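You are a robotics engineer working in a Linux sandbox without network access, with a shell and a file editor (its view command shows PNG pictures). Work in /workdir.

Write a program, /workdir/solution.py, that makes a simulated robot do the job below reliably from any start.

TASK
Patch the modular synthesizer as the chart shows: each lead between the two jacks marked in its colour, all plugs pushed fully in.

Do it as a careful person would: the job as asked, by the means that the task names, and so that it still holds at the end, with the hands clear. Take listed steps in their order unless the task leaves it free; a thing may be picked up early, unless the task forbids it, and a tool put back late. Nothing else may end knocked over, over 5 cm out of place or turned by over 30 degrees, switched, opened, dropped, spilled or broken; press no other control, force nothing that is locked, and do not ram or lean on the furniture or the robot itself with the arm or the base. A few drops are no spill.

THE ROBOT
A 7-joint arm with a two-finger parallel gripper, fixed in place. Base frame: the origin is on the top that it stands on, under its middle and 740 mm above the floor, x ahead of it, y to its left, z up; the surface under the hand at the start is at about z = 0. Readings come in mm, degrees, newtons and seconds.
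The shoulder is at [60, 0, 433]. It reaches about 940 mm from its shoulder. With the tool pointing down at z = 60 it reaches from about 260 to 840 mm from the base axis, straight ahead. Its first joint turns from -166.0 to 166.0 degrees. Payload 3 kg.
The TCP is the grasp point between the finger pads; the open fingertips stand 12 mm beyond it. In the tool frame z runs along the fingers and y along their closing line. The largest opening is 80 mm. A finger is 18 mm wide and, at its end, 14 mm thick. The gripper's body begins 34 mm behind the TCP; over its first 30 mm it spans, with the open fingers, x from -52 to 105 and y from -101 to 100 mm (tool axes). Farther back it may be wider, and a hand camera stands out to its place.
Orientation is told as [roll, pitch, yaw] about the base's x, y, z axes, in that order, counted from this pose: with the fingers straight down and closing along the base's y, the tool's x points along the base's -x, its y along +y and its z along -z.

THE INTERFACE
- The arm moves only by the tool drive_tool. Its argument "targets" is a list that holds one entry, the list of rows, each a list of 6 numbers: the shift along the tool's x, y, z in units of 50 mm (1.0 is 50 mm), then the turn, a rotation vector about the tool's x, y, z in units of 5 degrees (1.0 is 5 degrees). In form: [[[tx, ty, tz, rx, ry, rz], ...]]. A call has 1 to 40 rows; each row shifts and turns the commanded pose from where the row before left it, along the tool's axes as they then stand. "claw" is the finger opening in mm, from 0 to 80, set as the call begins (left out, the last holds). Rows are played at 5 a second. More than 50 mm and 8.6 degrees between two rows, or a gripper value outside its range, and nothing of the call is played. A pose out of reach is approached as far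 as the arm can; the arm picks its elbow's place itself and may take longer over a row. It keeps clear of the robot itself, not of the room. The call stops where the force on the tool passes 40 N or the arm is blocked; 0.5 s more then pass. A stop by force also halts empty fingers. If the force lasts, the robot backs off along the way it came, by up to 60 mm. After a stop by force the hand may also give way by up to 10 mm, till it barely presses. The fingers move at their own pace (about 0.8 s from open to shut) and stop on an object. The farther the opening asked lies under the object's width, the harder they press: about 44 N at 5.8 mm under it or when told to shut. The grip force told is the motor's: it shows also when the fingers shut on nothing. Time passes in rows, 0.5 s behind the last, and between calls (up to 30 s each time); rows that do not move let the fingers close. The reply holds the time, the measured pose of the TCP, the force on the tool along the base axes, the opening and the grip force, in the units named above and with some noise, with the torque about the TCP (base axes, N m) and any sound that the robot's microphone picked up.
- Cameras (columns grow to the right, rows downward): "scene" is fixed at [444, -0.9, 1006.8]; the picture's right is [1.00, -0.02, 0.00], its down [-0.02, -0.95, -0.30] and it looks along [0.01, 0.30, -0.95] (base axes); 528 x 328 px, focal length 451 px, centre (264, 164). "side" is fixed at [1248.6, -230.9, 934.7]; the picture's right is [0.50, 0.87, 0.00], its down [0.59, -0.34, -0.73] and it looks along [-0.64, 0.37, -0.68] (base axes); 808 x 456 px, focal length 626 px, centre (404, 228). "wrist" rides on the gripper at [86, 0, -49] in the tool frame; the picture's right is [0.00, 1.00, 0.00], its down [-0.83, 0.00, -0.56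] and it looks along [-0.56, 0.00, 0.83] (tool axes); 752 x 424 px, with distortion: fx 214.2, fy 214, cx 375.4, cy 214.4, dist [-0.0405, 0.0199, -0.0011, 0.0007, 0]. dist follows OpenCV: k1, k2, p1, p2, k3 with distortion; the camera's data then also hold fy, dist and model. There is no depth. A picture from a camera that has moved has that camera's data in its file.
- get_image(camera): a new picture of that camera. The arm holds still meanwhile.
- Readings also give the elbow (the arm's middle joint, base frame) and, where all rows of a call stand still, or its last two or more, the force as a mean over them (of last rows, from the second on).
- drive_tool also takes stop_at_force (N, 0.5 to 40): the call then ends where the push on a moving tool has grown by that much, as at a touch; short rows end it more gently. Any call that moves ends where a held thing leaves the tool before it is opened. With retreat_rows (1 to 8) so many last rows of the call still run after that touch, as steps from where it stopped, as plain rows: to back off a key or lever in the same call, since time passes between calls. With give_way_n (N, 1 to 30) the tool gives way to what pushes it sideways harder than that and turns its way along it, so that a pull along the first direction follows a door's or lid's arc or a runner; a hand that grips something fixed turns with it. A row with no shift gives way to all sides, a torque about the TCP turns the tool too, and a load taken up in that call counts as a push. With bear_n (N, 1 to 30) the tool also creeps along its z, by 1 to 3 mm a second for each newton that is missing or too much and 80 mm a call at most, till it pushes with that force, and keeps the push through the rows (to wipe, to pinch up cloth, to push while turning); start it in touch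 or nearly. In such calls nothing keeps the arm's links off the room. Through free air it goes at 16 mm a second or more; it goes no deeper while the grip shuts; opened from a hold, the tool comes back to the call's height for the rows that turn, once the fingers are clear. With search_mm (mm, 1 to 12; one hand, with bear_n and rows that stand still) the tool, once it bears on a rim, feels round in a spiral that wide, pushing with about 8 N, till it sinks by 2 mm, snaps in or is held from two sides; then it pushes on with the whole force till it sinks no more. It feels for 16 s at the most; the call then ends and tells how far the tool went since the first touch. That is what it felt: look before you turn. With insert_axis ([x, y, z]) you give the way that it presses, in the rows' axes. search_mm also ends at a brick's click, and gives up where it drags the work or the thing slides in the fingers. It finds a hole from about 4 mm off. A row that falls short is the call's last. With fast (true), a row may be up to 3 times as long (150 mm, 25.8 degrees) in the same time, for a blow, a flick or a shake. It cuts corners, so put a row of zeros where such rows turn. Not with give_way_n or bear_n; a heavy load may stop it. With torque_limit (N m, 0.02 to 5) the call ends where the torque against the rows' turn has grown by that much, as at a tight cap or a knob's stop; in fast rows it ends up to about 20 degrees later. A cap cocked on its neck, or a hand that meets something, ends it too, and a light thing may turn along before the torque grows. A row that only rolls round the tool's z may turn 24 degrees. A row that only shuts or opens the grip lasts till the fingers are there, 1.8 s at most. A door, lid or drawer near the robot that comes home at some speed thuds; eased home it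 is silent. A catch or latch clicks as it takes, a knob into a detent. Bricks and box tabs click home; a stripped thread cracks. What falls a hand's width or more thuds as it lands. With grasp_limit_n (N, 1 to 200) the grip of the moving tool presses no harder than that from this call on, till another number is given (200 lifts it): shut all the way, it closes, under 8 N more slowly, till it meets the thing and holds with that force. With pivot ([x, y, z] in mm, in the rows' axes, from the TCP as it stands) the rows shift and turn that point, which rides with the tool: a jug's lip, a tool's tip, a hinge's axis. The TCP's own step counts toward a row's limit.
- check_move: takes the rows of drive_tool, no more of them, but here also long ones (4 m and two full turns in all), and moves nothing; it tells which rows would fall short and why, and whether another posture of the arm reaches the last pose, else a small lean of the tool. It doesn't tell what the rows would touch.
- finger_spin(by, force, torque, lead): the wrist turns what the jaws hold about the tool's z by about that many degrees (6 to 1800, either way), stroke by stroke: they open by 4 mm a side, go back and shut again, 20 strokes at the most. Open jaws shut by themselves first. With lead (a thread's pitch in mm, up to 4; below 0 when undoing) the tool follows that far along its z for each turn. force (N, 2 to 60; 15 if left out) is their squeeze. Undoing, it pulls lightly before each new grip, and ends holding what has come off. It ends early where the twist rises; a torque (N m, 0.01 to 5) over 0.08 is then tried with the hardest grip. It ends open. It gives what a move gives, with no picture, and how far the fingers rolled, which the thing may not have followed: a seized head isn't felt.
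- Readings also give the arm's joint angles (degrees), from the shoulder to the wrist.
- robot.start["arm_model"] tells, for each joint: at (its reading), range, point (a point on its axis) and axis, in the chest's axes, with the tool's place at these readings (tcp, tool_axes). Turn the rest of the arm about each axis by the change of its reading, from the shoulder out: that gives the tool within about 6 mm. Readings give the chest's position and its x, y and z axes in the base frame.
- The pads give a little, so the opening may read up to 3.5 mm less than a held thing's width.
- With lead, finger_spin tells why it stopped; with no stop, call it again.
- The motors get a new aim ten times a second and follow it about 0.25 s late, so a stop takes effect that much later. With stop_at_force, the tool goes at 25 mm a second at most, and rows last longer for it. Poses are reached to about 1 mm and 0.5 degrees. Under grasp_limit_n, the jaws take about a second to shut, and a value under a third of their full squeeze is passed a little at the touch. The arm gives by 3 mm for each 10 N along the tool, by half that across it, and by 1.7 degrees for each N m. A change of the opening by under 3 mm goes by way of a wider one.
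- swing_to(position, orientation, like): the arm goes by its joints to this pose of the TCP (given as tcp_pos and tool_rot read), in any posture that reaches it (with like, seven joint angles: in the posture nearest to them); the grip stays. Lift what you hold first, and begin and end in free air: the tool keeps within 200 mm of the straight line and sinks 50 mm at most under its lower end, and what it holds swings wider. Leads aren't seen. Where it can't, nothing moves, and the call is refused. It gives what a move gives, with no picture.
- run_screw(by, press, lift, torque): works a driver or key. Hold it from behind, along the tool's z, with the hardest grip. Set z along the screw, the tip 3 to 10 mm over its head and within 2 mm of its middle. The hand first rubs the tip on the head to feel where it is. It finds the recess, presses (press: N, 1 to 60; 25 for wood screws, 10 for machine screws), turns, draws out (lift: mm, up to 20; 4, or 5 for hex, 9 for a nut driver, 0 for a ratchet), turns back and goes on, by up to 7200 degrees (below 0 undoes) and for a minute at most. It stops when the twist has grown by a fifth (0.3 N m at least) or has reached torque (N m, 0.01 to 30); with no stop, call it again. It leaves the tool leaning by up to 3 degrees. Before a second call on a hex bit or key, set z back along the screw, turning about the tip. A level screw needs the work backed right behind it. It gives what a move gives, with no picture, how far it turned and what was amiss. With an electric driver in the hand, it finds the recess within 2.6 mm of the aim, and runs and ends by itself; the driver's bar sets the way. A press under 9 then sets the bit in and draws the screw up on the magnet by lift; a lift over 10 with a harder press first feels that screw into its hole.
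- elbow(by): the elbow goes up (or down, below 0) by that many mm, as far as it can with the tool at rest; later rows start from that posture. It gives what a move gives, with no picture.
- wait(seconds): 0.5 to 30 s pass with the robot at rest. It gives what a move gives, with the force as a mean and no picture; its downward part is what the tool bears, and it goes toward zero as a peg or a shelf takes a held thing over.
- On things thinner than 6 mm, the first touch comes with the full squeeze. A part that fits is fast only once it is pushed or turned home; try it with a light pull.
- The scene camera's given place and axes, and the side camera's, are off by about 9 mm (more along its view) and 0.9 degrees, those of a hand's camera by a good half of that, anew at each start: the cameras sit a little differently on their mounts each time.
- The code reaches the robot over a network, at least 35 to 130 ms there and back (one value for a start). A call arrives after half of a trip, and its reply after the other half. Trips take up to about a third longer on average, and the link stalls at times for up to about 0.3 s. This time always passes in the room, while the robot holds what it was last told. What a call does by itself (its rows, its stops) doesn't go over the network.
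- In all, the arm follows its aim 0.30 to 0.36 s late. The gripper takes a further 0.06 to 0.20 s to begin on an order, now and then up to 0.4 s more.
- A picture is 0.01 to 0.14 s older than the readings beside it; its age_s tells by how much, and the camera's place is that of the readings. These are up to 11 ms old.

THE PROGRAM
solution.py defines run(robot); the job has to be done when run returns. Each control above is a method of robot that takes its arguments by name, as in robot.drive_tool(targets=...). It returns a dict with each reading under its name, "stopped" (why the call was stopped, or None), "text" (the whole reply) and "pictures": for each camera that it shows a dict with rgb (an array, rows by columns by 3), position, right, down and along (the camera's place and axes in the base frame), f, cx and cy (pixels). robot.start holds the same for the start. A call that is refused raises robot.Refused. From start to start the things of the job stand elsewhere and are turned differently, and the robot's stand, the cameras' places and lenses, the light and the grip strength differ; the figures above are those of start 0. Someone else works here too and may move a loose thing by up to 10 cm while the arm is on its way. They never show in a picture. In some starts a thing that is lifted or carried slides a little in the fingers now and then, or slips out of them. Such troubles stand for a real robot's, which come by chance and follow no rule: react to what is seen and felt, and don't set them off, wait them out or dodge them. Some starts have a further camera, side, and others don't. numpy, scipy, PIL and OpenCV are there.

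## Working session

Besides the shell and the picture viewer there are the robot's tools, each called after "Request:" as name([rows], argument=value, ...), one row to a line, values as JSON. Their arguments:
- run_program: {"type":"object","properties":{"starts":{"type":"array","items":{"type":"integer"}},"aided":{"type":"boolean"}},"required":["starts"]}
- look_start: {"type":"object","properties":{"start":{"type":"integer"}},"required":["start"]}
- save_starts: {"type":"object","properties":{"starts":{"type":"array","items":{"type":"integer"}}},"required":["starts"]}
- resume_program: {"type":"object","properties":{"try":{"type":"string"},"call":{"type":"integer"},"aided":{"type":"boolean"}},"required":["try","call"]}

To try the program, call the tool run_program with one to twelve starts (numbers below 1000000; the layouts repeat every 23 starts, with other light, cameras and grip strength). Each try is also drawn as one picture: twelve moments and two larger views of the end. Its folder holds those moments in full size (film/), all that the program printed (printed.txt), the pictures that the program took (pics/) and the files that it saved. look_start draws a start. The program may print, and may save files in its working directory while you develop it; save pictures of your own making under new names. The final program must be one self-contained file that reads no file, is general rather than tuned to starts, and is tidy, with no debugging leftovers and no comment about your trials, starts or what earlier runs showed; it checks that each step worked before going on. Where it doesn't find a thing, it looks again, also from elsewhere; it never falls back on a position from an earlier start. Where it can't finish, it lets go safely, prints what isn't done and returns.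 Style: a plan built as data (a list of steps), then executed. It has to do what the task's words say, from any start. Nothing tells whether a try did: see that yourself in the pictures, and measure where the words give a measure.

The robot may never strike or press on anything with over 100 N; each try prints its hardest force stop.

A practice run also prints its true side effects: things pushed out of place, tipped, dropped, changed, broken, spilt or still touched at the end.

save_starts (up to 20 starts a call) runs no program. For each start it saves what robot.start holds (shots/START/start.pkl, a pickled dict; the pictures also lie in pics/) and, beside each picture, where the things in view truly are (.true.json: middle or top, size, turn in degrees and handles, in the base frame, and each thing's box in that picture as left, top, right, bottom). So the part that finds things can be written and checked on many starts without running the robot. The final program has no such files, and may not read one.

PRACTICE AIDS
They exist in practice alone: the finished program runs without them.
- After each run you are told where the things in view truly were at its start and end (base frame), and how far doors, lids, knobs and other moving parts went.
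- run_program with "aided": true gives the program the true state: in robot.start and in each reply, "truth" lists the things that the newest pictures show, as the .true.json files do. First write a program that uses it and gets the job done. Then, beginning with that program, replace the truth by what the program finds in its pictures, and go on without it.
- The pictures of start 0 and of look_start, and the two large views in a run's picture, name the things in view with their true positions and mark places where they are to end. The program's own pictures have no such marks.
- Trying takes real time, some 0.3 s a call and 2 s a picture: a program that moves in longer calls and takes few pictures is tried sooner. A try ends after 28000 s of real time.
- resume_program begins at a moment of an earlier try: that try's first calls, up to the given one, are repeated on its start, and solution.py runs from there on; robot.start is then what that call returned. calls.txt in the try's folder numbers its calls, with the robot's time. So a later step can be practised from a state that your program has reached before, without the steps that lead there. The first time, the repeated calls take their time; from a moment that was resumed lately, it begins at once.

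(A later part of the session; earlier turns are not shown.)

```bash
cd /workdir && cat src/g_room.py src/h_hand.py src/i_eyes.py
```

```text
def lack(amount, wanted):
    return np.maximum(wanted - amount, 0)


class Bench:
    """What is known of the workplace, and what follows from it for the hand."""

    def __init__(self):
        self.synth = self.chart = self.table = None
        self.patch = {}             # colour: the two jacks that the chart marks
        self.plugged = set()        # jacks that hold their plug

    def update(self):
        self.solids = [self.synth.to_base(part) for part in CASE] + [STAND]
        if self.chart:
            self.solids.append(self.chart.to_base(BOARD))
        plugs = [self.jack(jack) + STANDING_PLUG for jack in self.plugged]
        self.cloud = np.vstack(self.solids + plugs + [self.synth.to_base(KNOBS), POST, self.table.clutter])
        self.footprints = cKDTree(self.cloud[:, :2])

    def jack(self, jack):
        return PANEL.to_base(self.synth, JACKS[jack])

    def open_jacks(self, colour):
        return [jack for jack in self.patch[colour] if jack not in self.plugged]

    def anchor(self, colour):
        """The jack that holds an end of this lead, or None."""
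        return next((jack for jack in self.patch[colour] if jack in self.plugged), None)

    @property
    def front(self):
        return self.synth.yaw - 90

    def off_case(self, points):
        """Distance of points from the case, seen from above."""
        return length(np.maximum(abs(self.synth.from_base(points)[..., :2]) - (154, 71), 0))

    def floor(self, point):
        return PANEL_Z if self.off_case(point) == 0 else 0.0

    def shows(self, picture, points):
        """Whether the picture shows all these points on the table or on the panel."""
        solids = self.solids[len(CASE):] if points[0, 2] > PANEL_Z else self.solids
        return np.all(picture.sample(picture.outside(solids), points))

    def clearance(self, pose, opening):
        """Least distance of the hand from anything but the table and the loose leads."""
        points = (self.cloud - pose.at) @ pose.axes
        wrist = length(self.cloud - pose.wrist).min() - WRIST_RADIUS
        points = points[(abs(points - (30, 0, -140)) < (110, 130, 180)).all(1)]
        boxes = hand_boxes(opening)[:, None]
        gaps = np.maximum(boxes[..., ::2] - points, points - boxes[..., 1::2])
        return (length(np.maximum(gaps, 0)) + np.minimum(gaps.max(2), 0)).min(initial=min(wrist, 28))

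    def is_clear(self, poses, opening, margin):
        return all(self.clearance(pose, opening) > margin for pose in poses)

    def raised_clear(self, pose, opening, margin):
        """This pose, lifted until the hand has room."""
        while self.clearance(pose, opening) < margin and pose.at[2] < 500:
            pose = pose.shifted(5 * UP)
        return pose

    def caught_under_case(self, colour, start):
        """Where a wholly loose lead, followed from `start`, first goes under the case; None if it doesn't."""
        points, distances = self.table.along_lead(colour, start)
        gaps = self.off_case(points)
        touching = (gaps > 0) & (gaps < 7)
        if self.anchor(colour) is not None or not touching.any():
            return None
        return points[touching][np.minimum(distances, 1000 + length(points - start))[touching].argmin()]

    def other_leads(self, colour):
        loose = [other for other in range(len(COLOURS)) if other != colour]
        return cKDTree(np.vstack([self.table.lead(other)[::5] for other in loose] + [SHOULDER]))

    def litter(self, grasp):
        """Area of the leads under and between the open fingers, but for the piece they are to take."""
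        pose, half = grasp.pose, grasp.opening / 2 + 15
        x, y = np.meshgrid(np.arange(-11, 13), np.arange(-half, half + 0.5))
        spots = level(pose.at) + np.outer(x, toward(pose.heading)) + np.outer(y, toward(pose.heading + 90))
        covered = np.array([self.table.at(self.table.cover[..., colour], spots) > 0.5 for colour in range(len(COLOURS))])
        if grasp.opening:
            covered[grasp.colour] &= abs((spots - pose.at) @ toward(grasp.heading + 90)) > 8.5
        return covered.sum()

    def awkwardness(self, spots, ways, colour, short=20):
        """How hard a plug would be to pick up at these places, or up to so far short of them; 0 is best."""
        likely = spots - np.multiply.outer(np.linspace(0, short, 4), ways)
        costs = (lack(self.footprints.query(spots[:, :2])[0], 130) + 2 * lack(self.table.at(self.table.inland, spots), 70)
                 + lack(self.footprints.query((spots - 90 * ways)[:, :2])[0], 80)
                 + 2 * lack(self.other_leads(colour).query(likely)[0].min(0), 40 + short / 3))
        for turn in (-25, 25):
            turned = Rotation.from_euler("z", turn, degrees=True).apply(ways)
            stretch, bend = posture(spots + 15 * UP, (turned - UP) / np.sqrt(2))
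            costs += 0.5 * (lack(stretch, 255) + lack(670, stretch)) + lack(bend, LEAST_BEND + 5)
        return costs

    def spot_before(self, colour, jack, farthest):
        """The best place for the loose plug of a lead whose other plug is in this jack."""
        headings, distances = (grid.ravel() for grid in np.meshgrid(range(-90, 91, 5), range(farthest, 199, -15)))
        ways = np.array([toward(self.front + heading) for heading in headings])
        spots = level(self.jack(jack)) + distances[:, None] * ways
        costs = self.awkwardness(spots, ways, colour, 100) + 0.4 * (farthest - distances) + 0.1 * abs(headings)
        note('  spot', self.synth.from_base(spots[costs.argmin()])[:2].round(), headings[costs.argmin()], distances[costs.argmin()], 'cost %.0f' % costs.min())  #D
        return spots[costs.argmin()]

    def track_for(self, colour):
        """The arc on the table along which a hanging lead is best laid out."""
        parts = np.linspace(-0.5, 0.5, 21)
        arcs = np.array([np.cumsum([toward(heading + bend * part) for part in parts], 0) * (CORD_LENGTH + 20) / 20
                         for heading in range(0, 360, 20) for bend in (-170, -110, -55, 0, 55, 110, 170)])
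        ends = self.synth.to_base([(x, y, 0) for x in range(-200, 321, 40) for y in range(-330, -179, 30)])
        tracks = (ends[:, None, None] + arcs - arcs[:, -1:]).reshape(-1, len(parts), 3)
        some, ways = tracks[:, ::2], tracks[:, -1] - tracks[:, -5]
        costs = (2 * lack(self.table.at(self.table.inland, some), 70) + 2 * lack(self.off_case(some), 90)
                 + lack(length((some - SHOULDER)[..., :2]), 300) + lack(700, length((some - SHOULDER)[..., :2]))).max(1)
        best = costs.argsort()[:600]
        costs = (costs[best] + self.awkwardness(tracks[best, -1], ways[best] / length(ways[best])[:, None], colour, 50)
                 + 2 * lack(self.footprints.query(some[best, :, :2])[0], 70).max(1)
                 + 2 * lack(self.other_leads(colour).query(some[best])[0], 70).mean(1))
        note('  track', self.synth.from_base(tracks[best[costs.argmin()]][::10])[:, :2].round().tolist(), 'cost %.0f' % costs.min())  #D
        return tracks[best[costs.argmin()]]


# ---------------------------------------------------------------- getting about and taking hold

LEAN = 44.0             # a plug picked up with the tool leaning so stands upright when the tool leans the other way
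HOLD_BEHIND = 20.5      # how far behind its shoulder a plug is held for plugging in


@dataclass(frozen=True, eq=False)
class Grasp:
    """A way to take hold of a lead, by a plug or, if that is None, by the cord."""
    colour: int
    pose: Pose
    opening: float
    heading: float          # of the lead at that place, toward its loose end
    plug: Plug = None

    @property
    def flip(self):
        """The hand's heading less the lead's, once the fingers have shut."""
        return 180 if abs(wrapped(self.pose.heading - self.heading)) > 90 else 0


def fingertips_at(point, floor, heading, tilt):
    """Pose over the point in which the fingertips touch the floor."""
    height = 12 * np.cos(np.radians(tilt)) + 9 * abs(np.sin(np.radians(tilt))) + 0.3
    return aimed(level(point, floor + height), heading, tilt)


def places_on(plugs):
    return [(plug.behind(back), plug.heading, plug) for back in (15, 7, 22) for plug in plugs]


class Hand(Arm):
    """The arm, keeping clear of what is on the bench."""

    def __init__(self, robot, bench):
        super().__init__(robot)
        self.bench = bench
        self.holding = None         # the grasp in use
        self.tied_to = None         # where the other end of the held lead is plugged in

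    def way_to(self, goal, opening, height=0.0, step=40.0):
        """Poses that lead up, over and down to the goal, clear of everything; None if there are none."""
        start = self.pose
        margin = min(20, *(self.bench.clearance(pose, opening) for pose in (start, goal))) - 3
        for z in [height] + [z for z in (130, 190, 260, 330, 400) if z > height]:
            over = [pose if pose.at[2] >= z else replace(pose, at=level(pose.at, z)).eased() for pose in (start, goal)]
            poses = curve(start, over[0], step) + curve(*over, step) + curve(over[1], goal, step)
            if self.bench.is_clear(poses, opening, margin) and self.stays_slack(poses):
                return poses
        return None

    def stays_slack(self, poses):
        if self.tied_to is None:
            return True
        spans = length(np.array([pose.at for pose in [self.pose] + poses]) - self.tied_to)
        return spans.max() < max(spans[0] + 10, CORD_LENGTH - 25)

    def can_reach(self, opening, goal, *further, height=0.0):
        poses = self.way_to(goal, opening, height)
        return poses is not None and self.reaches(poses + list(further))

    def travel(self, goal, opening=None, height=0.0):
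        """Goes to the goal, by way of this height at least; with an opening given, the hand is empty."""
        options = {} if opening is None else dict(claw=opening)
        poses = self.way_to(goal, max(opening or 0, self.opening), height, 25 if opening is None else 40)
        if poses is None or not self.reaches(poses):
            note('   no way', poses is None, self.pose, goal, self.joints)  #D
            raise Trouble("there is no clear way to a pose")
        if not self.follow(poses, rest=1, **options):
            raise Trouble(f"the hand was stopped on its way ({self.stopped})")

    def go_home(self):
        """Takes the empty hand high up before the synthesizer, and untwists the arm there."""
        angle = azimuth(self.bench.synth.to_base((60, -250, 0)))
        self.travel(aimed(level(SHOULDER, 400) + 480 * toward(angle), angle + 180, 0), 80, 250)
        if self.is_twisted():
            note('  untwist', self.joints)  #D
            self.read(self.robot.swing_to(position=self.pose.at.tolist(), orientation=[0.0, 0.0, angle],
                                          like=[angle, 0.0, 0.0, 125.0, 0.0, 55.0, 0.0]))
            note('   ->', self.joints)  #D

    def is_twisted(self):
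        return abs(self.joints[2]) > 70 or abs(self.joints[4]) > 90

    def is_open(self, grasp, litter=6, further=()):
        """Whether the hand can come down to this grasp, and go on through further poses."""
        poses = [grasp.pose.shifted(rise * UP) for rise in (80, 50, 25, 0)] + list(further)
        return (grasp.pose.bend > LEAST_BEND and 225 < grasp.pose.stretch < 705 and self.bench.litter(grasp) <= litter
                and self.bench.is_clear(poses[3:] + poses[:3], grasp.opening, 4)
                and self.can_reach(grasp.opening, *poses, height=self.height_for(grasp.pose)))

    def height_for(self, goal):
        return 150 if length(level(goal.at - self.pose.at)) > 100 else 0

    def leaning_grasp(self, colour, plug):
        """The grasp from which this plug can be plugged in, if there is one."""
        point = plug.behind(HOLD_BEHIND)
        if abs(plug.pitch) < 18 and point[2] - self.bench.floor(point) < 14:
            for lean in np.minimum(np.array([LEAN, LEAN - 4]) + plug.pitch, LEAN + 1):
                floor = max(point[2] - BODY_RADIUS, self.bench.floor(point))
                grasp = Grasp(colour, fingertips_at(point, floor, plug.heading, lean), 19, plug.heading, plug)
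                if self.is_open(grasp):
                    return grasp
        return None

    def any_grasp(self, colour, places, skews=(0, 20, 35, 48), litter=6):
        """The squarest grasp at any of these places, each a point, a heading and a plug or None."""
        for skew, (point, heading, plug), tilt in product(skews, places, (0, 18, 35, -12, 46, -22)):
            cos, sin = np.cos(np.radians(skew)), np.sin(np.radians(skew))
            opening = (2 * (BODY_RADIUS if plug else CORD_RADIUS) + 19 * sin + 4) / cos + 5
            for turn in dict.fromkeys((skew, -skew, 180 + skew, 180 - skew)):
                pose = fingertips_at(point, self.bench.floor(point), heading + turn, tilt)
                grasp = Grasp(colour, pose, opening, heading, plug)
                if self.is_open(grasp, litter):
                    note('  grasp', COLOURS[colour], 'plug' if plug else 'cord', self.bench.synth.from_base(point).round(), 'turn', turn, 'tilt', tilt, 'litter', litter)  #D
                    return grasp
        return None

    def come_down(self, grasp):
        """Brings the hand down to a grasp, till the fingertips touch."""
        pose = grasp.pose
        self.travel(pose.shifted(80 * UP), grasp.opening, self.height_for(pose))
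        if not self.go(pose.shifted(6 * UP), 5, stop_at_force=5):
            raise Trouble("the hand met something above the lead")
        raised = pose.at[2] - fingertips_at(pose.at, self.bench.floor(pose.at), 0, pose.tilt).at[2]
        self.go(pose.shifted((-1 if raised > 3 else -5) * UP), 1.5, stop_at_force=2.5)

    def take(self, grasp):
        self.come_down(grasp)
        self.shut_on(grasp)
        if self.bench.anchor(grasp.colour) is not None:
            self.tied_to = self.bench.jack(self.bench.anchor(grasp.colour)) + 35 * UP

    def shut_on(self, grasp):
        self.grip(0)
        note('  taken at', self.pose.at - grasp.pose.at, 'z %.1f' % self.pose.at[2], 'width', self.opening)  #D
        if not (5 if grasp.plug else 0.4) < self.opening < 11:
            raise Trouble("the fingers missed the lead")
        self.holding = grasp

    def release(self, opening):
        self.grip(opening)
        self.holding = self.tied_to = None

    def set_down(self):
        """Lowers what is held till it or the fingers touch something, and lets go."""
        pose = self.pose
        self.go(replace(pose, at=fingertips_at(pose.at, 1, 0, pose.tilt).at), 3, stop_at_force=2.5)
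        self.release(22)
        self.go(self.pose.shifted(45 * UP), 20)


# ---------------------------------------------------------------- looking

class Eyes:
    """Takes pictures with the wrist camera, and notes on the bench what they show."""

    def __init__(self, hand):
        self.hand, self.bench = hand, hand.bench
        self.mount = np.zeros(9)
        self.pictures = []          # the latest pictures of the table

    def snap(self):
        reply = self.hand.robot.get_image(camera="wrist")
        keep(self, reply)  #D
        return Picture(reply["pictures"]["wrist"], self.hand.opening, self.mount)

    def look(self, views):
        """Pictures from those views that can be reached; each is the camera's place, a heading and a tilt."""
        pictures = []
        for eye, heading, tilt in views:
            pose = aimed(eye, heading, tilt, CAMERA_IN_TOOL).eased()
            try:
                self.hand.travel(self.bench.raised_clear(pose, 80, 25).eased(), 80, 170)
            except Trouble as trouble:  #D
                note('  view skipped', eye, trouble); continue  #D
            except Trouble:
                continue
            pictures.append(self.snap())
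        if not pictures:
            raise Trouble("no view can be reached")
        return pictures

    def look_at(self, frame, views):
        """Pictures from views that are given in a thing's own frame."""
        return self.look([(frame.to_base(eye), frame.yaw + heading, tilt) for eye, heading, tilt in views])

    def look_down(self, eyes):
        self.pictures = self.look([(eye, azimuth(eye) + 180, 28) for eye in eyes])
        self.follow_synth(self.pictures, 6)

    def find_synth(self):
        """Looks round from high up until the synthesizer shows."""
        hand, bench = self.hand, self.bench
        hand.follow(curve(hand.pose, Pose(level(hand.pose.at, 400), hand.pose.heading, 0).eased()))
        for angle in sorted((25, -40), key=lambda angle: abs(angle - azimuth(hand.pose.at))) + [0, -75, 60, 100, -110]:
            hand.follow(curve(hand.pose, aimed(level(SHOULDER, 400) + 400 * toward(angle), angle + 180, 20)), rest=1)
            pictures = [self.snap()]
            synth = find_face(PANEL, pictures)
            if synth:
                synth, _, agreeing = fit_face(PANEL, synth, pictures, reaches=(12, 6))
                if agreeing > 30:
                    bench.synth, bench.table = synth, TableMap(synth)
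                    bench.update()
                    return
        raise Trouble("the synthesizer is not to be seen")

    def find_chart(self):
        for aside in (0, 120, -120):
            pictures = self.look_at(self.bench.synth, [((aside, -110, 340), -90, -28)])
            chart = find_face(DRAWING, pictures)
            if chart:
                chart, _, agreeing = fit_face(DRAWING, chart, pictures, reaches=(12, 6))
                if agreeing > 25:
                    self.bench.chart, self.pictures = chart, pictures
                    self.bench.update()
                    return
        raise Trouble("the chart is not to be seen")

    def calibrate(self):
        """Measures the panel and the camera's mount together, from views all round."""
        bench = self.bench
        for height in (210, 250, 230):
            pictures = self.look_at(bench.synth, [((0, -150, height), -90, -10), ((20, -40, height), -5, 30),
                                                  ((0, -40, height + 100), -100, 25), ((-20, -40, height), -185, 30)])
            synth, mount, agreeing = fit_face(PANEL, bench.synth, pictures, self.mount, (14, 8, 4, 2))
            note('calibrate %.1f %.1f %.1f' % (synth.x, synth.y, synth.yaw), mount, agreeing)  #D
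            if agreeing > 35 * len(pictures):
                bench.synth, self.mount = synth, mount
                bench.update()
                return
            self.find_synth()
        raise Trouble("the panel could not be measured")

    def read_chart(self):
        """Notes which jacks bear a dot of which colour in the chart's drawing."""
        bench, picture = self.bench, self.pictures[0]
        dots = JACKS[:, None] + np.array(list(product((-2, 0, 2), repeat=2)))
        for aside in (80, -80, 0):
            picture.correct(self.mount)
            bench.chart, _, _ = fit_face(DRAWING, find_face(DRAWING, [picture]) or bench.chart, [picture])
            bench.update()
            cover, shows = picture.sample(picture.cover, DRAWING.to_base(bench.chart, dots))
            marks = (cover * shows[..., None]).mean(1) > 0.5
            if (marks.sum(0) == 2).all():
                bench.patch = {colour: np.flatnonzero(marked).tolist() for colour, marked in enumerate(marks.T)}
                note('patch', bench.patch)  #D
                return
            picture, = self.look_at(bench.chart, [((aside, -310, 320), -90, -25)])
        raise Trouble("the chart could not be read")

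    def follow_synth(self, pictures, tolerance):
        """Notes where the synthesizer is if it has moved by over the tolerance; False if the pictures don't tell."""
        bench = self.bench
        synth, _, agreeing = fit_face(PANEL, bench.synth, pictures, reaches=(6, 2))
        if agreeing < 22:
            synth, _, agreeing = fit_face(PANEL, find_face(PANEL, pictures) or bench.synth, pictures)
        moved = length(PANEL.to_base(synth, JACKS) - PANEL.to_base(bench.synth, JACKS)).max()
        if agreeing >= 22 and moved > tolerance:
            if moved > 3: note('  synth moved %.1f agree %.0f' % (moved, agreeing))  #D
            bench.synth = synth
            bench.update()
        return agreeing >= 22

    def jacks_in(self, picture):
        """Where the jacks are for the arm in its present posture, or None if the picture doesn't tell."""
        if not self.follow_synth([picture], 3):
            return None
        synth, _, agreeing = fit_face(PANEL, self.bench.synth, [picture], reaches=(6, 2, 2), rise=3)
        note('  local', PANEL.to_base(synth, JACKS[3]) - self.bench.jack(3), agreeing)  #D
        return PANEL.to_base(synth, JACKS) if agreeing >= 20 else None

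    def survey(self):
        """Maps the whole table anew."""
        bench = self.bench
        self.look_down(bench.synth.to_base([(-240, -110, 330), (-230, 60, 370), (230, 60, 370), (300, -150, 330),
                                            (0, -210, 330)]))
        bench.table = TableMap(bench.synth)
        bench.table.add_leads(self.pictures, bench.synth, bench.solids)
        bench.table.add_clutter(self.pictures, bench.solids)
        bench.update()

    @staticmethod
    def measure_plug(pictures, colour, guess):
        plug, match = fit_plug(pictures, colour, guess, np.diag([3, 3, 1.5]), [10 * UP, 6 * toward(guess.heading + 90)])
        return plug if match > 0.79 else None

    def loose_plugs(self, colour):
        """The lead's loose plugs that the latest pictures show."""
        bench, plugs = self.bench, []
        for rough in bench.table.plugs(colour):
            guess = Plug(level(rough.shoulder, bench.floor(rough.behind(12)) + BODY_RADIUS), rough.way)
            pictures = [picture for picture in self.pictures if bench.shows(picture, guess.behind([2, 22]))]
            pictures.sort(key=lambda picture: length(picture.eye - guess.shoulder))
            plug = pictures and self.measure_plug(pictures[:2], colour, guess)
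            if plug and all(length(plug.shoulder - bench.jack(jack)) > 12 for jack in bench.plugged):
                plugs.append(plug)
        return plugs[:len(bench.open_jacks(colour))]

    def find_plugs(self, colour, near):
        """The lead's loose plugs: looks near a place first, and over the whole table if that fails."""
        bench = self.bench
        if near is not None:
            self.look_down([level(near, 300) + aside * toward(azimuth(near) + 90) for aside in (-55, 55)])
            bench.table.cover[..., colour] = 0
            bench.table.add_leads(self.pictures, bench.synth, bench.solids)
            plugs = self.loose_plugs(colour)
            if plugs:
                return plugs
        note('  full survey')  #D
        self.survey()
        return self.loose_plugs(colour)

    def close_look(self, colour, grasp):
        """The plug as two near pictures show it."""
        pictures = []
        for aside in (40, -40):
            pose = grasp.pose.shifted(75 * UP + aside * grasp.pose.axes[:, 1]).eased(230, 700)
            self.hand.travel(self.bench.raised_clear(pose, 50, 10), 50, 0 if pictures else 150)
            pictures.append(self.snap())
        plug = self.measure_plug(pictures, colour, grasp.plug)
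        if plug is None:
            raise Trouble("the plug is no longer where it was")
        compare(self, colour, plug, 'close')  #D
        return plug

    def plug_in_hand(self, picture, colour, held):
        """How the plug sits in the fingers now, in tool axes."""
        pose = self.hand.pose
        guess, across = held.in_base(pose), pose.axes[:, 1]
        plug, match = fit_plug([picture], colour, guess, [4 * guess.way, 0.3 * across], [0.5 * np.cross(guess.way, across)])
        note('  in hand: match %.2f' % match, 'tip moved', (plug.behind(-15) - guess.behind(-15)) @ np.array([guess.way, across]).T, self.hand.opening)  #D
        compare(self, colour, plug, 'held')  #D
        if match < 0.6 or self.hand.opening < 5:
            raise Trouble("the plug has shifted in the fingers")
        return plug.in_tool(pose)

    @staticmethod
    def gap_at(picture, colour, place):
        """How far a plug stands off the jack at this place; NaN if the picture shows no plug there."""
        plug, match = fit_plug([picture], colour, Plug(place, -UP), [3 * UP, picture.axes[:, 0]], [])
        gap = plug.shoulder[2] - place[2]
        note('  gap/match %.1f/%.2f' % (gap, match))  #D
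        return gap if match > 0.6 and gap > -2 else np.nan
```

```bash
cd /workdir && cat src/j_leads.py src/k_jack.py; cat src/dbg.py
```

```text
# ---------------------------------------------------------------- carrying a lead

HOIST_Z = 580.0                     # height at which a lead hangs clear of everything
TOUCH_DOWN_Z = CORD_LENGTH + 60     # height at which its lower plug is about to touch the table


def pull_from_under_case(hand, exit_point):
    """Draws the held cord straight up at the case's edge, which frees it without dragging the case."""
    bench = hand.bench
    inside = bench.synth.to_base(np.clip(bench.synth.from_base(exit_point), (-150, -67, 0), (150, 67, 0)))
    foot = exit_point + 14 * (exit_point - inside) / length(exit_point - inside)
    heights = np.arange(np.clip(length(level(hand.pose.at) - exit_point), 30, 300), 480, 5.0)
    for heading, tilt in ((hand.pose.heading, hand.pose.tilt), (azimuth(foot) + 180, 35), (azimuth(foot) - 20, -30)):
        pull = [aimed(level(foot, z), heading, tilt) for z in heights]
        if all(215 < pose.stretch < 705 for pose in pull):
            break
    pull = [pose.eased(225, 705) for pose in pull if bench.clearance(pose, 10) > 4]
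    over = [bench.raised_clear(pose, 10, 3) for pose in line(hand.pose.shifted(8 * UP), pull[0], 8)]
    note('  pull at', bench.synth.from_base(foot).round(), 'from z %.0f, %.0f %.0f' % (pull[0].at[2], heading, tilt))  #D
    if not hand.follow(over + pull, stop_at_force=25):
        raise Trouble(f"the cord did not come out from under the case ({hand.stopped})")


def hoist(hand):
    """Lifts the held lead till all of it hangs free."""
    bench = hand.bench
    if hand.pose.at[2] < 280:
        middle = np.vstack([bench.table.lead(hand.holding.colour), hand.pose.at]).mean(0)
        hand.travel(bench.raised_clear(Pose(level(middle, 300), hand.pose.heading, 0).eased(), 10, 20), height=130)
    hand.travel(Pose(level(hand.pose.at, HOIST_Z), hand.pose.heading, 0).eased())


def lower_along(hand, track, last):
    """Lowers a hanging lead onto a track, ending in the pose `last`; False if the arm cannot."""
    heights = np.linspace(TOUCH_DOWN_Z, last.at[2], len(track))
    poses = [replace(last, at=level(point, z)).eased() for point, z in zip(track, heights)]
    top = replace(last, at=level(track[0], HOIST_Z)).eased()
    if not (hand.bench.is_clear(poses, 10, 5) and hand.can_reach(10, top, *poses)):
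        return False
    hand.travel(top)
    if not (hand.go(poses[0].shifted(30 * UP), 20, rest=5) and hand.follow(poses)):
        raise Trouble(f"the lead could not be lowered ({hand.stopped})")
    hand.bench.table.expect(hand.holding.colour, track)
    return True


def lay_out(hand):
    """Lifts the held lead clear and lays it out in the open. Returns the place."""
    track = hand.bench.track_for(hand.holding.colour)
    hoist(hand)
    for turn in (0, -30, 30, -60, 60, -90, 90):
        last = aimed(level(track[-1], 45), heading_of(track[-1] - track[-5]) + hand.holding.flip + turn, 0)
        if hand.bench.clearance(last.shifted(-32 * UP), 22) > 5 and lower_along(hand, track, last):
            hand.set_down()
            return track[len(track) // 3:].mean(0)
    raise Trouble("there is no room to lay the lead out")


def trail_toward(hand, jack):
    """Lifts the held lead clear and lets its other plug down in the open before a jack. Returns the place."""
    bench = hand.bench
    spot = bench.spot_before(hand.holding.colour, jack, 305)
    track = np.linspace(spot, level(bench.jack(jack)) + 90 * toward(bench.front), 15)
    hoist(hand)
    for turn in (0, -30, -60):
        if lower_along(hand, track, aimed(level(track[-1], 210), bench.front + turn, 0)):
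            return track[4]
    raise Trouble("there is no room to let the other plug down")


def stretch_out(hand):
    """Draws the held end of a half plugged lead away from its jack, and puts it down. Returns the place."""
    bench, grasp = hand.bench, hand.holding
    jack = bench.anchor(grasp.colour)
    spot = bench.spot_before(grasp.colour, jack, 320)
    outward = heading_of(spot - bench.jack(jack))
    end = spot - (0 if grasp.plug else 70) * toward(outward)
    for turn, tilt in product((0, -30, 30, -60, 60), (grasp.pose.tilt, 0)):
        last = aimed(end + 35 * UP, outward + grasp.flip + turn, tilt)
        first = bench.raised_clear(replace(last, at=level(bench.jack(jack), 90) + 170 * toward(outward)), 10, 15).eased()
        if bench.clearance(last.shifted(-20 * UP), 22) > 5 and hand.can_reach(10, first, *curve(first, last), height=90):
            hand.travel(first, height=90)
            if not hand.follow(curve(first, last, 5), stop_at_force=2.5):
                note('  taut', length(hand.pose.at - last.at), hand.force)  #D
                hand.go(hand.pose.shifted(-30 * toward(outward)), 10)
            hand.set_down()
            return spot - 40 * toward(outward)
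    raise Trouble("there is no room to put the plug down")


def find_stroke(hand, colour):
    """Where the shut fingertips can come down behind a lead, and the stroke that drags it toward the open."""
    bench = hand.bench
    points = bench.table.lead(colour)
    points = points[np.unique(points // 14, axis=0, return_index=True)[1]]
    gaps = bench.off_case(points)
    open_place = bench.synth.to_base((100, -220, 0))
    for index in abs(gaps - 0.75 * gaps.max(initial=0)).argsort()[:30]:
        for turn, tilt, heading in product((0, 35, -35), (0, 25, 47), range(0, 360, 15)):
            way = toward(heading_of(open_place - points[index]) + turn)
            start = Grasp(colour, fingertips_at(points[index] - 20 * way, 0, heading, tilt), 0, heading)
            if hand.is_open(start, further=[start.pose.shifted(distance * way) for distance in (25, 50, 75, 100)]):
                note('  RAKE', bench.synth.from_base(start.pose.at).round(), turn, tilt, wrapped(heading - bench.front))  #D
                return start, 100 * way
    return None


def rake(hand, start, stroke):
    hand.come_down(start)
    hand.go(hand.pose.shifted(1.2 * UP))
    hand.go(hand.pose.shifted(stroke), 5, stop_at_force=8)
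    film(hand)  #D
    hand.go(hand.pose.shifted(45 * UP), 20)


# ---------------------------------------------------------------- at a jack

HELD_WAY = np.array([np.cos(np.radians(LEAN)), 0.0, np.sin(np.radians(LEAN))])
WELL_HELD = Plug(HOLD_BEHIND * HELD_WAY + (-7.2, 0.0, 7.5), HELD_WAY)       # in tool axes, after a leaning grasp


class Socket:
    """The hand's work at one jack. `held` is the plug in tool axes."""

    def __init__(self, eyes, colour, jack, held=WELL_HELD):
        self.eyes, self.hand, self.bench = eyes, eyes.hand, eyes.bench
        self.colour, self.jack, self.held = colour, jack, held
        self.place, self.heading = self.bench.jack(jack), self.bench.front

    def pose(self, depth, ahead=0.0, aside=0.0, heading=None):
        """Pose that holds the plug upright with its tip so deep in the jack, or that far off it."""
        heading = self.heading if heading is None else heading
        tilt = -heading_of(self.held.way[::-2]) + 0.6 * np.degrees(ahead / (HOLD_BEHIND + TIP_LENGTH))
        tip = self.place - depth * UP + ahead * toward(heading) + aside * toward(heading + 90)
        return aimed(tip, heading, tilt, self.held.behind(-TIP_LENGTH))

    def depth(self):
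        return self.place[2] - self.hand.pose.to_base(self.held.behind(-TIP_LENGTH))[2]

    def sides(self):
        """The headings from which the hand has room at the jack, the best first."""
        costs = {}
        for turn in range(-60, 73, 4):
            pose = self.pose(TIP_LENGTH, heading=self.bench.front + turn)
            room = self.bench.clearance(pose, 14)
            if pose.bend > LEAST_BEND - 15 and 228 < pose.stretch < WRIST_FAR and room > -1.5:
                costs[pose.heading] = abs(turn) + 2 * lack(pose.bend, LEAST_BEND + 3) + 5 * lack(room, 4)
        return sorted(costs, key=costs.get)

    def hover(self, opening):
        """Goes over the jack, turned as for plugging in."""
        hand, bench = self.hand, self.bench
        self.place = bench.jack(self.jack)
        sides = self.sides()
        for heading in sides[:1]:
            before = aimed(self.place + 40 * toward(heading) + 105 * UP, heading, -15)
            hand.travel(bench.raised_clear(before.eased(), 30, 15), opening, 150)
        for self.heading in sides:
            over, seated = self.pose(-65), self.pose(TIP_LENGTH, ahead=-3)
            if hand.can_reach(opening or 10, over, seated.drawn_back(50), seated.shifted(-8 * UP)):
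                note('  side %.0f' % wrapped(self.heading - self.bench.front), 'clear %.1f' % self.bench.clearance(seated, 14), 'bend %.0f' % seated.bend)  #D
                hand.travel(over, opening)
                return
        raise Trouble("the hand cannot get at the jack")

    def sight(self, opening=None):
        """Hovers over the jack and measures it from there. Returns the picture."""
        for rise in (0, 40, 80):
            self.hover(opening)
            if rise:
                self.hand.go(self.hand.pose.shifted(rise * UP).eased(), 20, rest=1)
            picture = self.eyes.snap()
            jacks = self.eyes.jacks_in(picture)
            if jacks is not None and length(jacks[self.jack] - self.place) < 15:
                self.place = jacks[self.jack]
                return picture
        raise Trouble("the synthesizer is not where it was")

    def slide_in(self, depth):
        """Comes in along the fingers till the plug's tip is at this depth."""
        hand, pose = self.hand, self.pose(depth)
        if not (hand.go(pose.drawn_back(45), 15) and hand.go(pose, 5, stop_at_force=8)):
            raise Trouble("something is in the way before the jack")

    def peck(self, ahead, aside):
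        """Sets the tip down this far off the jack. Returns how deep it got."""
        hand, above = self.hand, self.pose(-3, ahead, aside)
        for _ in range(3):
            if not hand.go(above, 4, rest=1, stop_at_force=8):
                raise Trouble("something is in the way over the jack")
            if abs(hand.pose.at - above.at)[:2].max() < 0.6:
                break
        e = hand.pose.at - above.at  #D
        hand.go(hand.pose.shifted(-12 * UP), 1, stop_at_force=7)
        note('  peck %.1f %.1f' % (ahead, aside), e, 'depth %.1f' % self.depth(), hand.force)  #D
        return self.depth()

    def feel_for_hole(self):
        """Pecks at the jack and, if need be, round it, till the tip sinks in. A dip tells of the hole's rim."""
        spots = [(1.8 * row + 0.9 * (column % 2), 1.4 * column) for row in range(-5, 6) for column in (0, -1, 1)]
        depths, middle = {}, (0, 0)
        for _ in range(19):
            narrowness = 3 if middle == (0, 0) else 1.3
            spot = min(set(spots) - set(depths), key=lambda spot: length(np.subtract(spot, middle) * (1, narrowness)))
            depths[spot] = self.peck(*spot)
            if depths[spot] > 5.5:
                return
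            if depths[spot] > np.median(list(depths.values())) + 1:
                middle = spot
            self.hand.go(self.hand.pose.shifted((depths[spot] + 3) * UP))
        raise Trouble("the tip did not find the hole")

    def push_home(self):
        """Pushes the plug in; where it binds, rocks it a little about its tip. Returns whether it snapped."""
        hand, tip = self.hand, self.held.behind(-TIP_LENGTH / 2)
        for rock in (0, 0, 3, -6, 9, -12):
            if rock:
                hand.go(aimed(hand.pose.to_base(tip), hand.pose.heading, hand.pose.tilt + rock, tip), 1, stop_at_force=6)
            hand.go(hand.pose.shifted((self.depth() - TIP_LENGTH - 7) * UP), 1, stop_at_force=18)
            note('  push rock', rock, 'depth %.1f' % self.depth(), hand.sounds, hand.force, hand.joints)  #D
            if "snap" in hand.sounds or self.depth() > TIP_LENGTH:
                break
        return "snap" in hand.sounds

    def pull_out(self):
        self.hand.go(self.hand.pose.shifted((self.depth() + 8) * UP), 2, stop_at_force=25)

    def sweep_clear(self):
        """Circles the tip just over the panel, to push away a cord that lies at the jack."""
        pose = self.pose(-2)
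        circles = [pose.shifted(min(angle / 30, 13) * toward(self.heading + angle)) for angle in range(0, 721, 20)]
        self.hand.follow(circles + [pose.shifted(30 * toward(self.heading))], stop_at_force=4)
        self.hand.go(self.pose(-7), 8)

    def leave(self):
        """Lets go of the plug and backs off."""
        film(self.hand)  #D
        self.hand.release(15)
        self.hand.go(self.hand.pose.drawn_back(50), 12)
        self.bench.plugged.add(self.jack)
        self.bench.update()

    def plug_in(self):
        """Brings the held plug to the jack and pushes it in till it snaps."""
        eyes, hand = self.eyes, self.hand
        self.held = eyes.plug_in_hand(self.sight(), self.colour, self.held)
        self.slide_in(-7)
        for is_last in (False, False, True):
            hand.sounds = ""
            self.feel_for_hole()
            if self.push_home() or is_last:
                break
            self.pull_out()
            self.held = eyes.plug_in_hand(eyes.snap(), self.colour, self.held)
            self.sweep_clear()
        self.leave()
        gap = eyes.gap_at(eyes.snap(), self.colour, self.place)
        compare(self, self.colour, Plug(self.place, -UP), 'in')  #D
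        if np.isnan(gap) and "snap" not in hand.sounds:
            self.bench.plugged.remove(self.jack)
            raise Trouble("the plug did not stay in the jack")

    def take_standing_plug(self):
        self.bench.plugged.discard(self.jack)
        self.bench.update()
        try:
            self.sight(16)
            self.slide_in(TIP_LENGTH)
            self.hand.shut_on(Grasp(self.colour, replace(self.hand.pose, tilt=LEAN), 16, self.heading, Plug(self.place, -UP)))
        except Trouble:
            self.leave()
            raise

    def press_again(self):
        self.take_standing_plug()
        self.hand.sounds = ""
        self.push_home()
        self.leave()

    def unplug(self):
        self.take_standing_plug()
        self.pull_out()


import builtins, pickle, time
def note(*a):
    with open('log.txt', 'a') as f: builtins.print(*a, file=f)
np.set_printoptions(precision=1, suppress=True, linewidth=200)
KEPT=[]; TRUTH=[]; NF=[0]
def keep(s, reply):
    TRUTH[:] = reply.get('truth') or []
def clock(s): return 't=%.0f' % s.hand.clock+' call=%d'%CALLS[0]
def film(s):
    if TRUTH and 'side' in s.robot.start['pictures']: s.robot.get_image(camera='side')
def compare(s, colour, plug, tag):
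    T=[t for t in TRUTH if t['name']==COLOURS[colour]+' plug']
    if not T: return
    t=min(T,key=lambda t:length(t['centre']-plug.behind(10)))
    note('    [%s] est-true'%tag, plug.behind(10)-t['centre'], 'tilt est %.1f true'%(90+plug.pitch), t['tilt'])
def draw(s, plugs):
    M=s.bench.table; RGB=np.array([[0,220,255],[255,90,40],[30,30,255],[60,200,0]])
    im=np.ascontiguousarray(np.where(M.inland[::2,::2,None]>0,120,60)*(1-M.cover[::2,::2].sum(2,keepdims=True).clip(0,1))+M.cover[::2,::2]@RGB)
    px=lambda p: tuple(((M.frame.from_base(p)[:2]-M.LOW)/2).astype(int))
    for p in s.bench.cloud[::7]: cv2.circle(im,px(p),0,(0,0,0),-1)
    for q in plugs: cv2.line(im,px(q.shoulder),px(q.behind(-20)),(255,255,255),2)
    NF[0]+=1; cv2.imwrite('map%02d.png'%NF[0],im[::-1].clip(0,255).astype(np.uint8)); return 'map%02d'%NF[0]
STATE=[]; CALLS=[0]; TROUBLES=[0]; LIMIT=5
class Abort(Exception): pass
def troubled(s, trouble):
    note('  TROUBLE', trouble, s.hand.joints, clock(s)); film(s.hand); TROUBLES[0]+=1
    if TROUBLES[0]>=LIMIT: raise Abort()
class Counting:
    def __init__(s, robot): s.r=robot; s.start=robot.start; s.Refused=robot.Refused
    def __getattr__(s, name):
        def call(**k):
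            CALLS[0]+=1; reply=getattr(s.r,name)(**k)
            if reply.get('heard') and 'snap' not in str(reply['heard']): note('   heard', reply['heard'], 'call', CALLS[0])
            if reply.get('clock',0)>1300: raise Abort()
            return reply
        return call
_run=run
def run(robot):
    try: _run(Counting(robot))
    except Abort: note('ABORTED')
    finally:
        s=STATE[0]; pickle.dump(dict(mount=s.eyes.mount,synth=(s.bench.synth.x,s.bench.synth.y,s.bench.synth.yaw)),open('state.pkl','wb')); note('END',sorted(s.bench.plugged),clock(s),'cpu %.0f'%time.process_time())
```

```bash
cd /workdir && cat src/l_job.py; cat dev/lg.sh dev/build.sh dev/sub.py dev/pf.py dev/t8.py
```

```text
# ---------------------------------------------------------------- the job

class Patcher:
    """The steps that handle the leads. Each looks, acts and looks again until it has worked."""

    def __init__(self, robot):
        self.bench = Bench()
        self.hand = Hand(robot, self.bench)
        self.eyes = Eyes(self.hand)
        self.left_at = {}           # colour: where a loose plug of that lead was left
        self.unplugged = []         # jacks whose plug has been taken out again

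    def find_plugs(self, colour):
        points = self.bench.table.lead(colour)
        plugs = self.eyes.find_plugs(colour, self.left_at.get(colour, np.median(points, 0) if len(points) else None))
        note(COLOURS[colour], 'open', self.bench.open_jacks(colour), [(self.bench.synth.from_base(p.shoulder).astype(int).tolist(), round(wrapped(p.heading - self.bench.front)), round(p.pitch)) for p in plugs], clock(self), draw(self, plugs))  #D
        if self.hand.is_twisted():
            self.hand.go_home()
        return plugs

    def put_down(self):
        """Puts the held lead where a plug of it is easy to pick up."""
        colour = self.hand.holding.colour
        self.left_at[colour] = (lay_out if self.bench.anchor(colour) is None else stretch_out)(self.hand)

    def let_go(self):
        """Frees the hand after a trouble, putting down what it still holds."""
        hand = self.hand
        if hand.holding and hand.opening > 0.4:
            try:
                hand.go(hand.pose.shifted(25 * UP), 3, stop_at_force=20)
                self.put_down()
            except Trouble as trouble:  #D
                note('  TROUBLE in let_go', trouble); hand.set_down()  #D
            except Trouble:
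                hand.set_down()
        else:
            hand.release(max(hand.opening + 4, 16) if hand.opening < 70 else 80)
            hand.go(hand.pose.drawn_back(30), 10, stop_at_force=10)

    def persist(self, colour, attempt, times):
        """Repeats an attempt on a lead until it returns True."""
        reason = "it keeps lying badly"
        for _ in range(times):
            try:
                if attempt(self.find_plugs(colour)):
                    return
            except Trouble as trouble:
                troubled(self, trouble)  #D
                reason = str(trouble)
                self.let_go()
        raise Trouble(reason)

    def is_caught(self, colour):
        return self.bench.caught_under_case(colour, self.hand.pose.at) is not None

    def clean_grasp(self, colour, plugs):
        """A grasp on a loose plug, or else on the cord, that takes nothing else along."""
        bench = self.bench
        cord = [(point, heading, None) for point, heading in bench.table.cord(colour) if bench.off_case(point) > 10]
        if bench.anchor(colour) is not None:
            cord = [(point, heading + 180 * ((plug.shoulder - point) @ toward(heading) < 0), None)
                    for point, heading, _ in cord for plug in plugs if length(point - plug.shoulder) < 110]
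        return (self.hand.any_grasp(colour, places_on(plugs), (0, 20)) or self.hand.any_grasp(colour, cord, (0, 20))
                or self.hand.any_grasp(colour, places_on(plugs) + cord, (35, 48)))

    def lay_anew(self, grasp):
        """Takes a lead, draws it from under the case if need be, and puts it down in the open."""
        exit_point = self.bench.caught_under_case(grasp.colour, grasp.pose.at)
        self.hand.take(grasp)
        if exit_point is not None:
            pull_from_under_case(self.hand, exit_point)
        self.put_down()

    def grasp_on_neighbour(self, colour):
        """A grasp on another loose lead that lies on or right beside this one."""
        bench, lead = self.bench, cKDTree(self.bench.table.lead(colour))
        neighbours = [other for other in bench.patch if other != colour and bench.open_jacks(other)
                      and lead.query(bench.table.lead(other))[0].min(initial=np.inf) < 20]
        return next(filter(None, (self.clean_grasp(other, self.eyes.loose_plugs(other)) for other in neighbours)), None)

    def rearrange(self, colour, plugs):
        """Does the simplest thing that gets a lead to lie better."""
        hand, anchor = self.hand, self.bench.anchor(colour)
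        socket = None if anchor is None else Socket(self.eyes, colour, anchor)
        if grasp := self.clean_grasp(colour, plugs) or self.grasp_on_neighbour(colour):
            self.lay_anew(grasp)
        elif socket and socket.sides() and self.unplugged.count(anchor) < 2:
            note('  UNPLUG', anchor)  #D
            self.unplugged.append(anchor)
            socket.unplug()
            self.left_at[colour] = trail_toward(hand, anchor)
            socket.plug_in()
        elif grasp := hand.any_grasp(colour, places_on(plugs), litter=np.inf):
            self.lay_anew(grasp)
        elif stroke := find_stroke(hand, colour):
            rake(hand, *stroke)
        else:
            raise Trouble("the lead cannot be taken anywhere")

    def free(self, colour):
        """Gets a lead out from under the case."""
        def attempt(plugs):
            if not self.is_caught(colour):
                return True
            self.rearrange(colour, plugs)
            return False

        self.persist(colour, attempt, 5)

    def pick_up(self, colour, grasp):
        """Takes a plug with the tool leaning. Returns it in tool axes."""
        hand = self.hand
        grasp = hand.leaning_grasp(colour, self.eyes.close_look(colour, grasp))
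        if grasp is None:
            raise Trouble("the plug cannot be picked up as it lies")
        hand.take(grasp)
        held = grasp.plug.in_tool(hand.pose)
        hand.go(hand.pose.shifted(50 * UP), 15)
        return Plug(held.shoulder * (1, 0, 1), held.way * (1, 0, 1) / length(held.way[::2]))

    def can_stay(self, colour, plug, jack):
        """Whether a plug may be left lying while its lead's other plug goes to this jack."""
        bench = self.bench
        return (length(level(plug.shoulder - bench.jack(jack))) < 300
                and bench.awkwardness(level(plug.shoulder)[None], level(plug.way)[None], colour)[0] < 60
                and not any(bench.table.overlap(other, colour) > 1 for other in bench.patch if other != colour))

    def plug(self, colour, jack):
        """Plugs a loose end of a lead into a jack."""
        def attempt(plugs):
            nonlocal missed
            staying = [plug for plug in plugs if len(plugs) == 2 and self.can_stay(colour, plug, jack)][:1]
            grasps = (self.hand.leaning_grasp(colour, plug) for plug in sorted(plugs, key=lambda plug: plug in staying))
            grasp = None if missed or self.is_caught(colour) else next(filter(None, grasps), None)
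            missed = grasp is not None
            if grasp is None:
                self.rearrange(colour, plugs)
                return False
            held = self.pick_up(colour, grasp)
            missed = False
            if staying and grasp.plug not in staying:
                self.left_at[colour] = staying[0].shoulder
            elif self.bench.anchor(colour) is None:
                self.left_at[colour] = trail_toward(self.hand, jack)
            Socket(self.eyes, colour, jack, held).plug_in()
            return True

        missed = False              # whether the last try at picking a plug up has failed
        self.persist(colour, attempt, 7)

    def inspect(self):
        """Looks at every plug from the front; presses those that stand out, and notes those that are gone."""
        bench, eyes = self.bench, self.eyes
        pictures = eyes.look_at(bench.synth, [((x, -205, 175), -90 + x / 6, -22) for x in (120, 40, -40, -90)])
        views = [(picture, jacks) for picture in pictures if (jacks := eyes.jacks_in(picture)) is not None]
        if len(views) < 2:
            raise Trouble("the panel does not show")
        gaps = {(colour, jack): [gap for picture, places in views if np.isfinite(gap := eyes.gap_at(picture, colour, places[jack]))]
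                for colour, jacks in bench.patch.items() for jack in jacks}
        note('INSPECT', {j: np.round(g, 1).tolist() for (_, j), g in sorted(gaps.items(), key=lambda i: i[0][1])})  #D
        bench.plugged = {jack for (_, jack), seen in gaps.items() if seen}
        bench.update()
        for (colour, jack), seen in gaps.items():
            if seen and np.median(seen) > 1.6:
                Socket(eyes, colour, jack).press_again()

    def upper_first(self):
        """The colours: a lead before those that lie under it, and else those before the synthesizer first."""
        def cost(colours):
            return sum(under[first, later] + 0.5 * (remote[first] > remote[later])
                       for first, later in combinations(colours, 2))

        table, before = self.bench.table, self.bench.synth.to_base((-40, -230, 0))
        under = {(lower, upper): table.overlap(upper, lower) for lower, upper in permutations(self.bench.patch, 2)}
        remote = {colour: length(table.lead(colour) - before).min(initial=1000) for colour in self.bench.patch}
        return min(permutations(self.bench.patch), key=cost)

    def plan_freeing(self):
        return [Step(f"free the {COLOURS[colour]} lead from under the case", self.free, (colour,))
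                for colour in self.upper_first() if self.is_caught(colour)]

    def plan_plugging(self):
        """Lead by lead; but a jack that the hand reaches across its right neighbour comes before that one."""
        def add(jack):
            if jack in wanted and jack not in order:
                if jack - 1 in wanted and is_reached_from_right(jack - 1):
                    add(jack - 1)
                order.append(jack)

        def is_reached_from_right(jack):
            return any(wrapped(heading - bench.front) > 6 for heading in Socket(self.eyes, wanted[jack], jack).sides()[:1])

        bench, order = self.bench, []
        wanted = {jack: colour for colour in self.upper_first() for jack in bench.open_jacks(colour)}
        for jack in wanted:
            add(jack)
        note('order', order)  #D
        return [Step(f"plug the {COLOURS[wanted[jack]]} lead into jack {jack + 1}", self.plug, (wanted[jack], jack))
                for jack in order]

    def plan_round(self):
        """One go at all the jacks that are still open."""
        if not any(map(self.bench.open_jacks, self.bench.patch)):
            return []
        return [Step("find the leads", self.eyes.survey),
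                Step("see which leads are caught under the case", self.plan_freeing),
                Step("choose the order of the jacks", self.plan_plugging),
                Step("check the plugs", self.inspect)]


@dataclass(frozen=True)
class Step:
    """A part of the plan. Its action may return further steps, which are then taken next."""
    name: str
    action: Callable
    arguments: tuple = ()
    vital: bool = False


def execute(plan, robot):
    """Takes the steps in turn; gives up at a vital one that fails."""
    for step in plan:
        try:
            note('==', step.name)  #D
            execute(step.action(*step.arguments) or [], robot)
        except (Trouble, robot.Refused) as trouble:
            note('FAILED', step.name, trouble)  #D
            print(f"Could not {step.name}: {trouble}.")
            if step.vital:
                return


def run(robot):
    patcher = Patcher(robot)
    STATE.append(patcher)  #D
    eyes, bench = patcher.eyes, patcher.bench
    plan = [Step("find the synthesizer", eyes.find_synth, vital=True),
            Step("find the chart", eyes.find_chart, vital=True),
            Step("measure the panel", eyes.calibrate, vital=True),
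            Step("read the chart", eyes.read_chart, vital=True),
            Step("patch the leads", patcher.plan_round),
            Step("patch what is left", patcher.plan_round),
            Step("patch what is still left", patcher.plan_round),
            Step("take the hand clear", patcher.hand.go_home)]
    execute(plan, robot)
    missing = [name for colour, name in enumerate(COLOURS) if not bench.patch or bench.open_jacks(colour)]
    print("Not patched: " + ", ".join(missing) if missing else "All leads are patched.")
#!/bin/bash
# brief log
grep -v 'est-true\|taken at\|in hand: match 0.[89]\|in hand: match 1\|peck 0.0 0.0.*depth [789]\|push rock 0.*snap\|gap/match\|^  local\|^  spot.*cost .$\|^  untw\|^   ->\|^== plug\|^  side\|^patch\|^== [cfrm][ieh]\|^== [pts][aeh]' /workdir/runs/$1/log.txt | cut -c1-${2:-150}
#!/bin/bash
cd /workdir
if [ "$1" = final ]; then cat src/[a-z]_*.py | grep -v '#D$' > solution.py; else cat src/[a-z]_*.py src/dbg.py > solution.py; fi
python3 -m py_compile solution.py && wc -l solution.py
def sub(f,a,b,n=1):
    f='/workdir/src/'+f; s=open(f).read(); assert s.count(a)>=1,(f,a); open(f,'w').write(s.replace(a,b,n))
def between(f,a,b,new):
    f='/workdir/src/'+f; s=open(f).read(); i=s.index(a); j=s.index(b,i+1) if b else len(s); open(f,'w').write(s[:i]+new+s[j:])
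import sys,glob
def pf(run,call,before=1,after=0):
    g=[int(l.split()[0]) for l in open(f'/workdir/runs/{run}/calls.txt') if 'get_image' in l]
    f=sorted([x for x in glob.glob(f'/workdir/runs/{run}/pics/*.png') if '/000_' not in x],key=lambda x:int(x.split('/')[-1].split('_')[0]))
    k=sum(c<=call for c in g); return f[k-before:k+after]
if __name__=='__main__':
    a=sys.argv; print(' '.join(x+(':'+a[5] if len(a)>5 and 'wrist' in x else '') for x in pf(a[1],int(a[2]),int(a[3]),int(a[4]))))
exec(open('/workdir/dev/load.py').read())
note=print
cal=pickle.load(open('/workdir/data/cal.pkl','rb'))
class Fake:
    class Refused(Exception): pass
    start=pickle.load(open('/workdir/shots/0/start.pkl','rb'))
    def check_move(s,**k): return {}
def setup(s):
    P,T=data(s); c=cal[s][0]; pt=Patcher(Fake()); b=pt.bench; b.synth=c if hasattr(c,'x') else Frame(*c)
    for p in P: p.correct(cal[s][1])
    b.table=TableMap(b.synth); t=named(T,'patch chart')[0]; b.chart=Frame(t['centre'][0],t['centre'][1],t.get('turn',t.get('yaw',b.synth.yaw))); b.update()
    b.patch={0:[0,2],1:[1,4],2:[3,6],3:[5,7]}; pt.eyes.pictures=P[-9:]
    b.table.add_leads(P[-9:],b.synth,b.solids); b.table.add_clutter(P[-9:],b.solids); b.update()
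    return pt
if __name__=='__main__':
  for s in (0,3,20):
    pt=setup(s); b=pt.bench; t=time.time()
    print(s,[x.name for x in pt.plan_freeing()]); pt.plan_plugging(); print('%.1f'%(time.time()-t))
    b.track_for(0); b.spot_before(0,0,320); b.spot_before(3,5,290); print('%.1f'%(time.time()-t))
    for c in range(4): print([(bool(pt.hand.leaning_grasp(p)),bool(pt.can_stay(c,p,b.patch[c][0]))) for p in pt.eyes.loose_plugs(c)],end=' ')
    print()
  g=fingertips_at(np.array([400,0,4.75]),0,-90,44); print(Plug(np.array([400,-20.5,4.75]),toward(-90)).in_tool(g),WELL_HELD)
```

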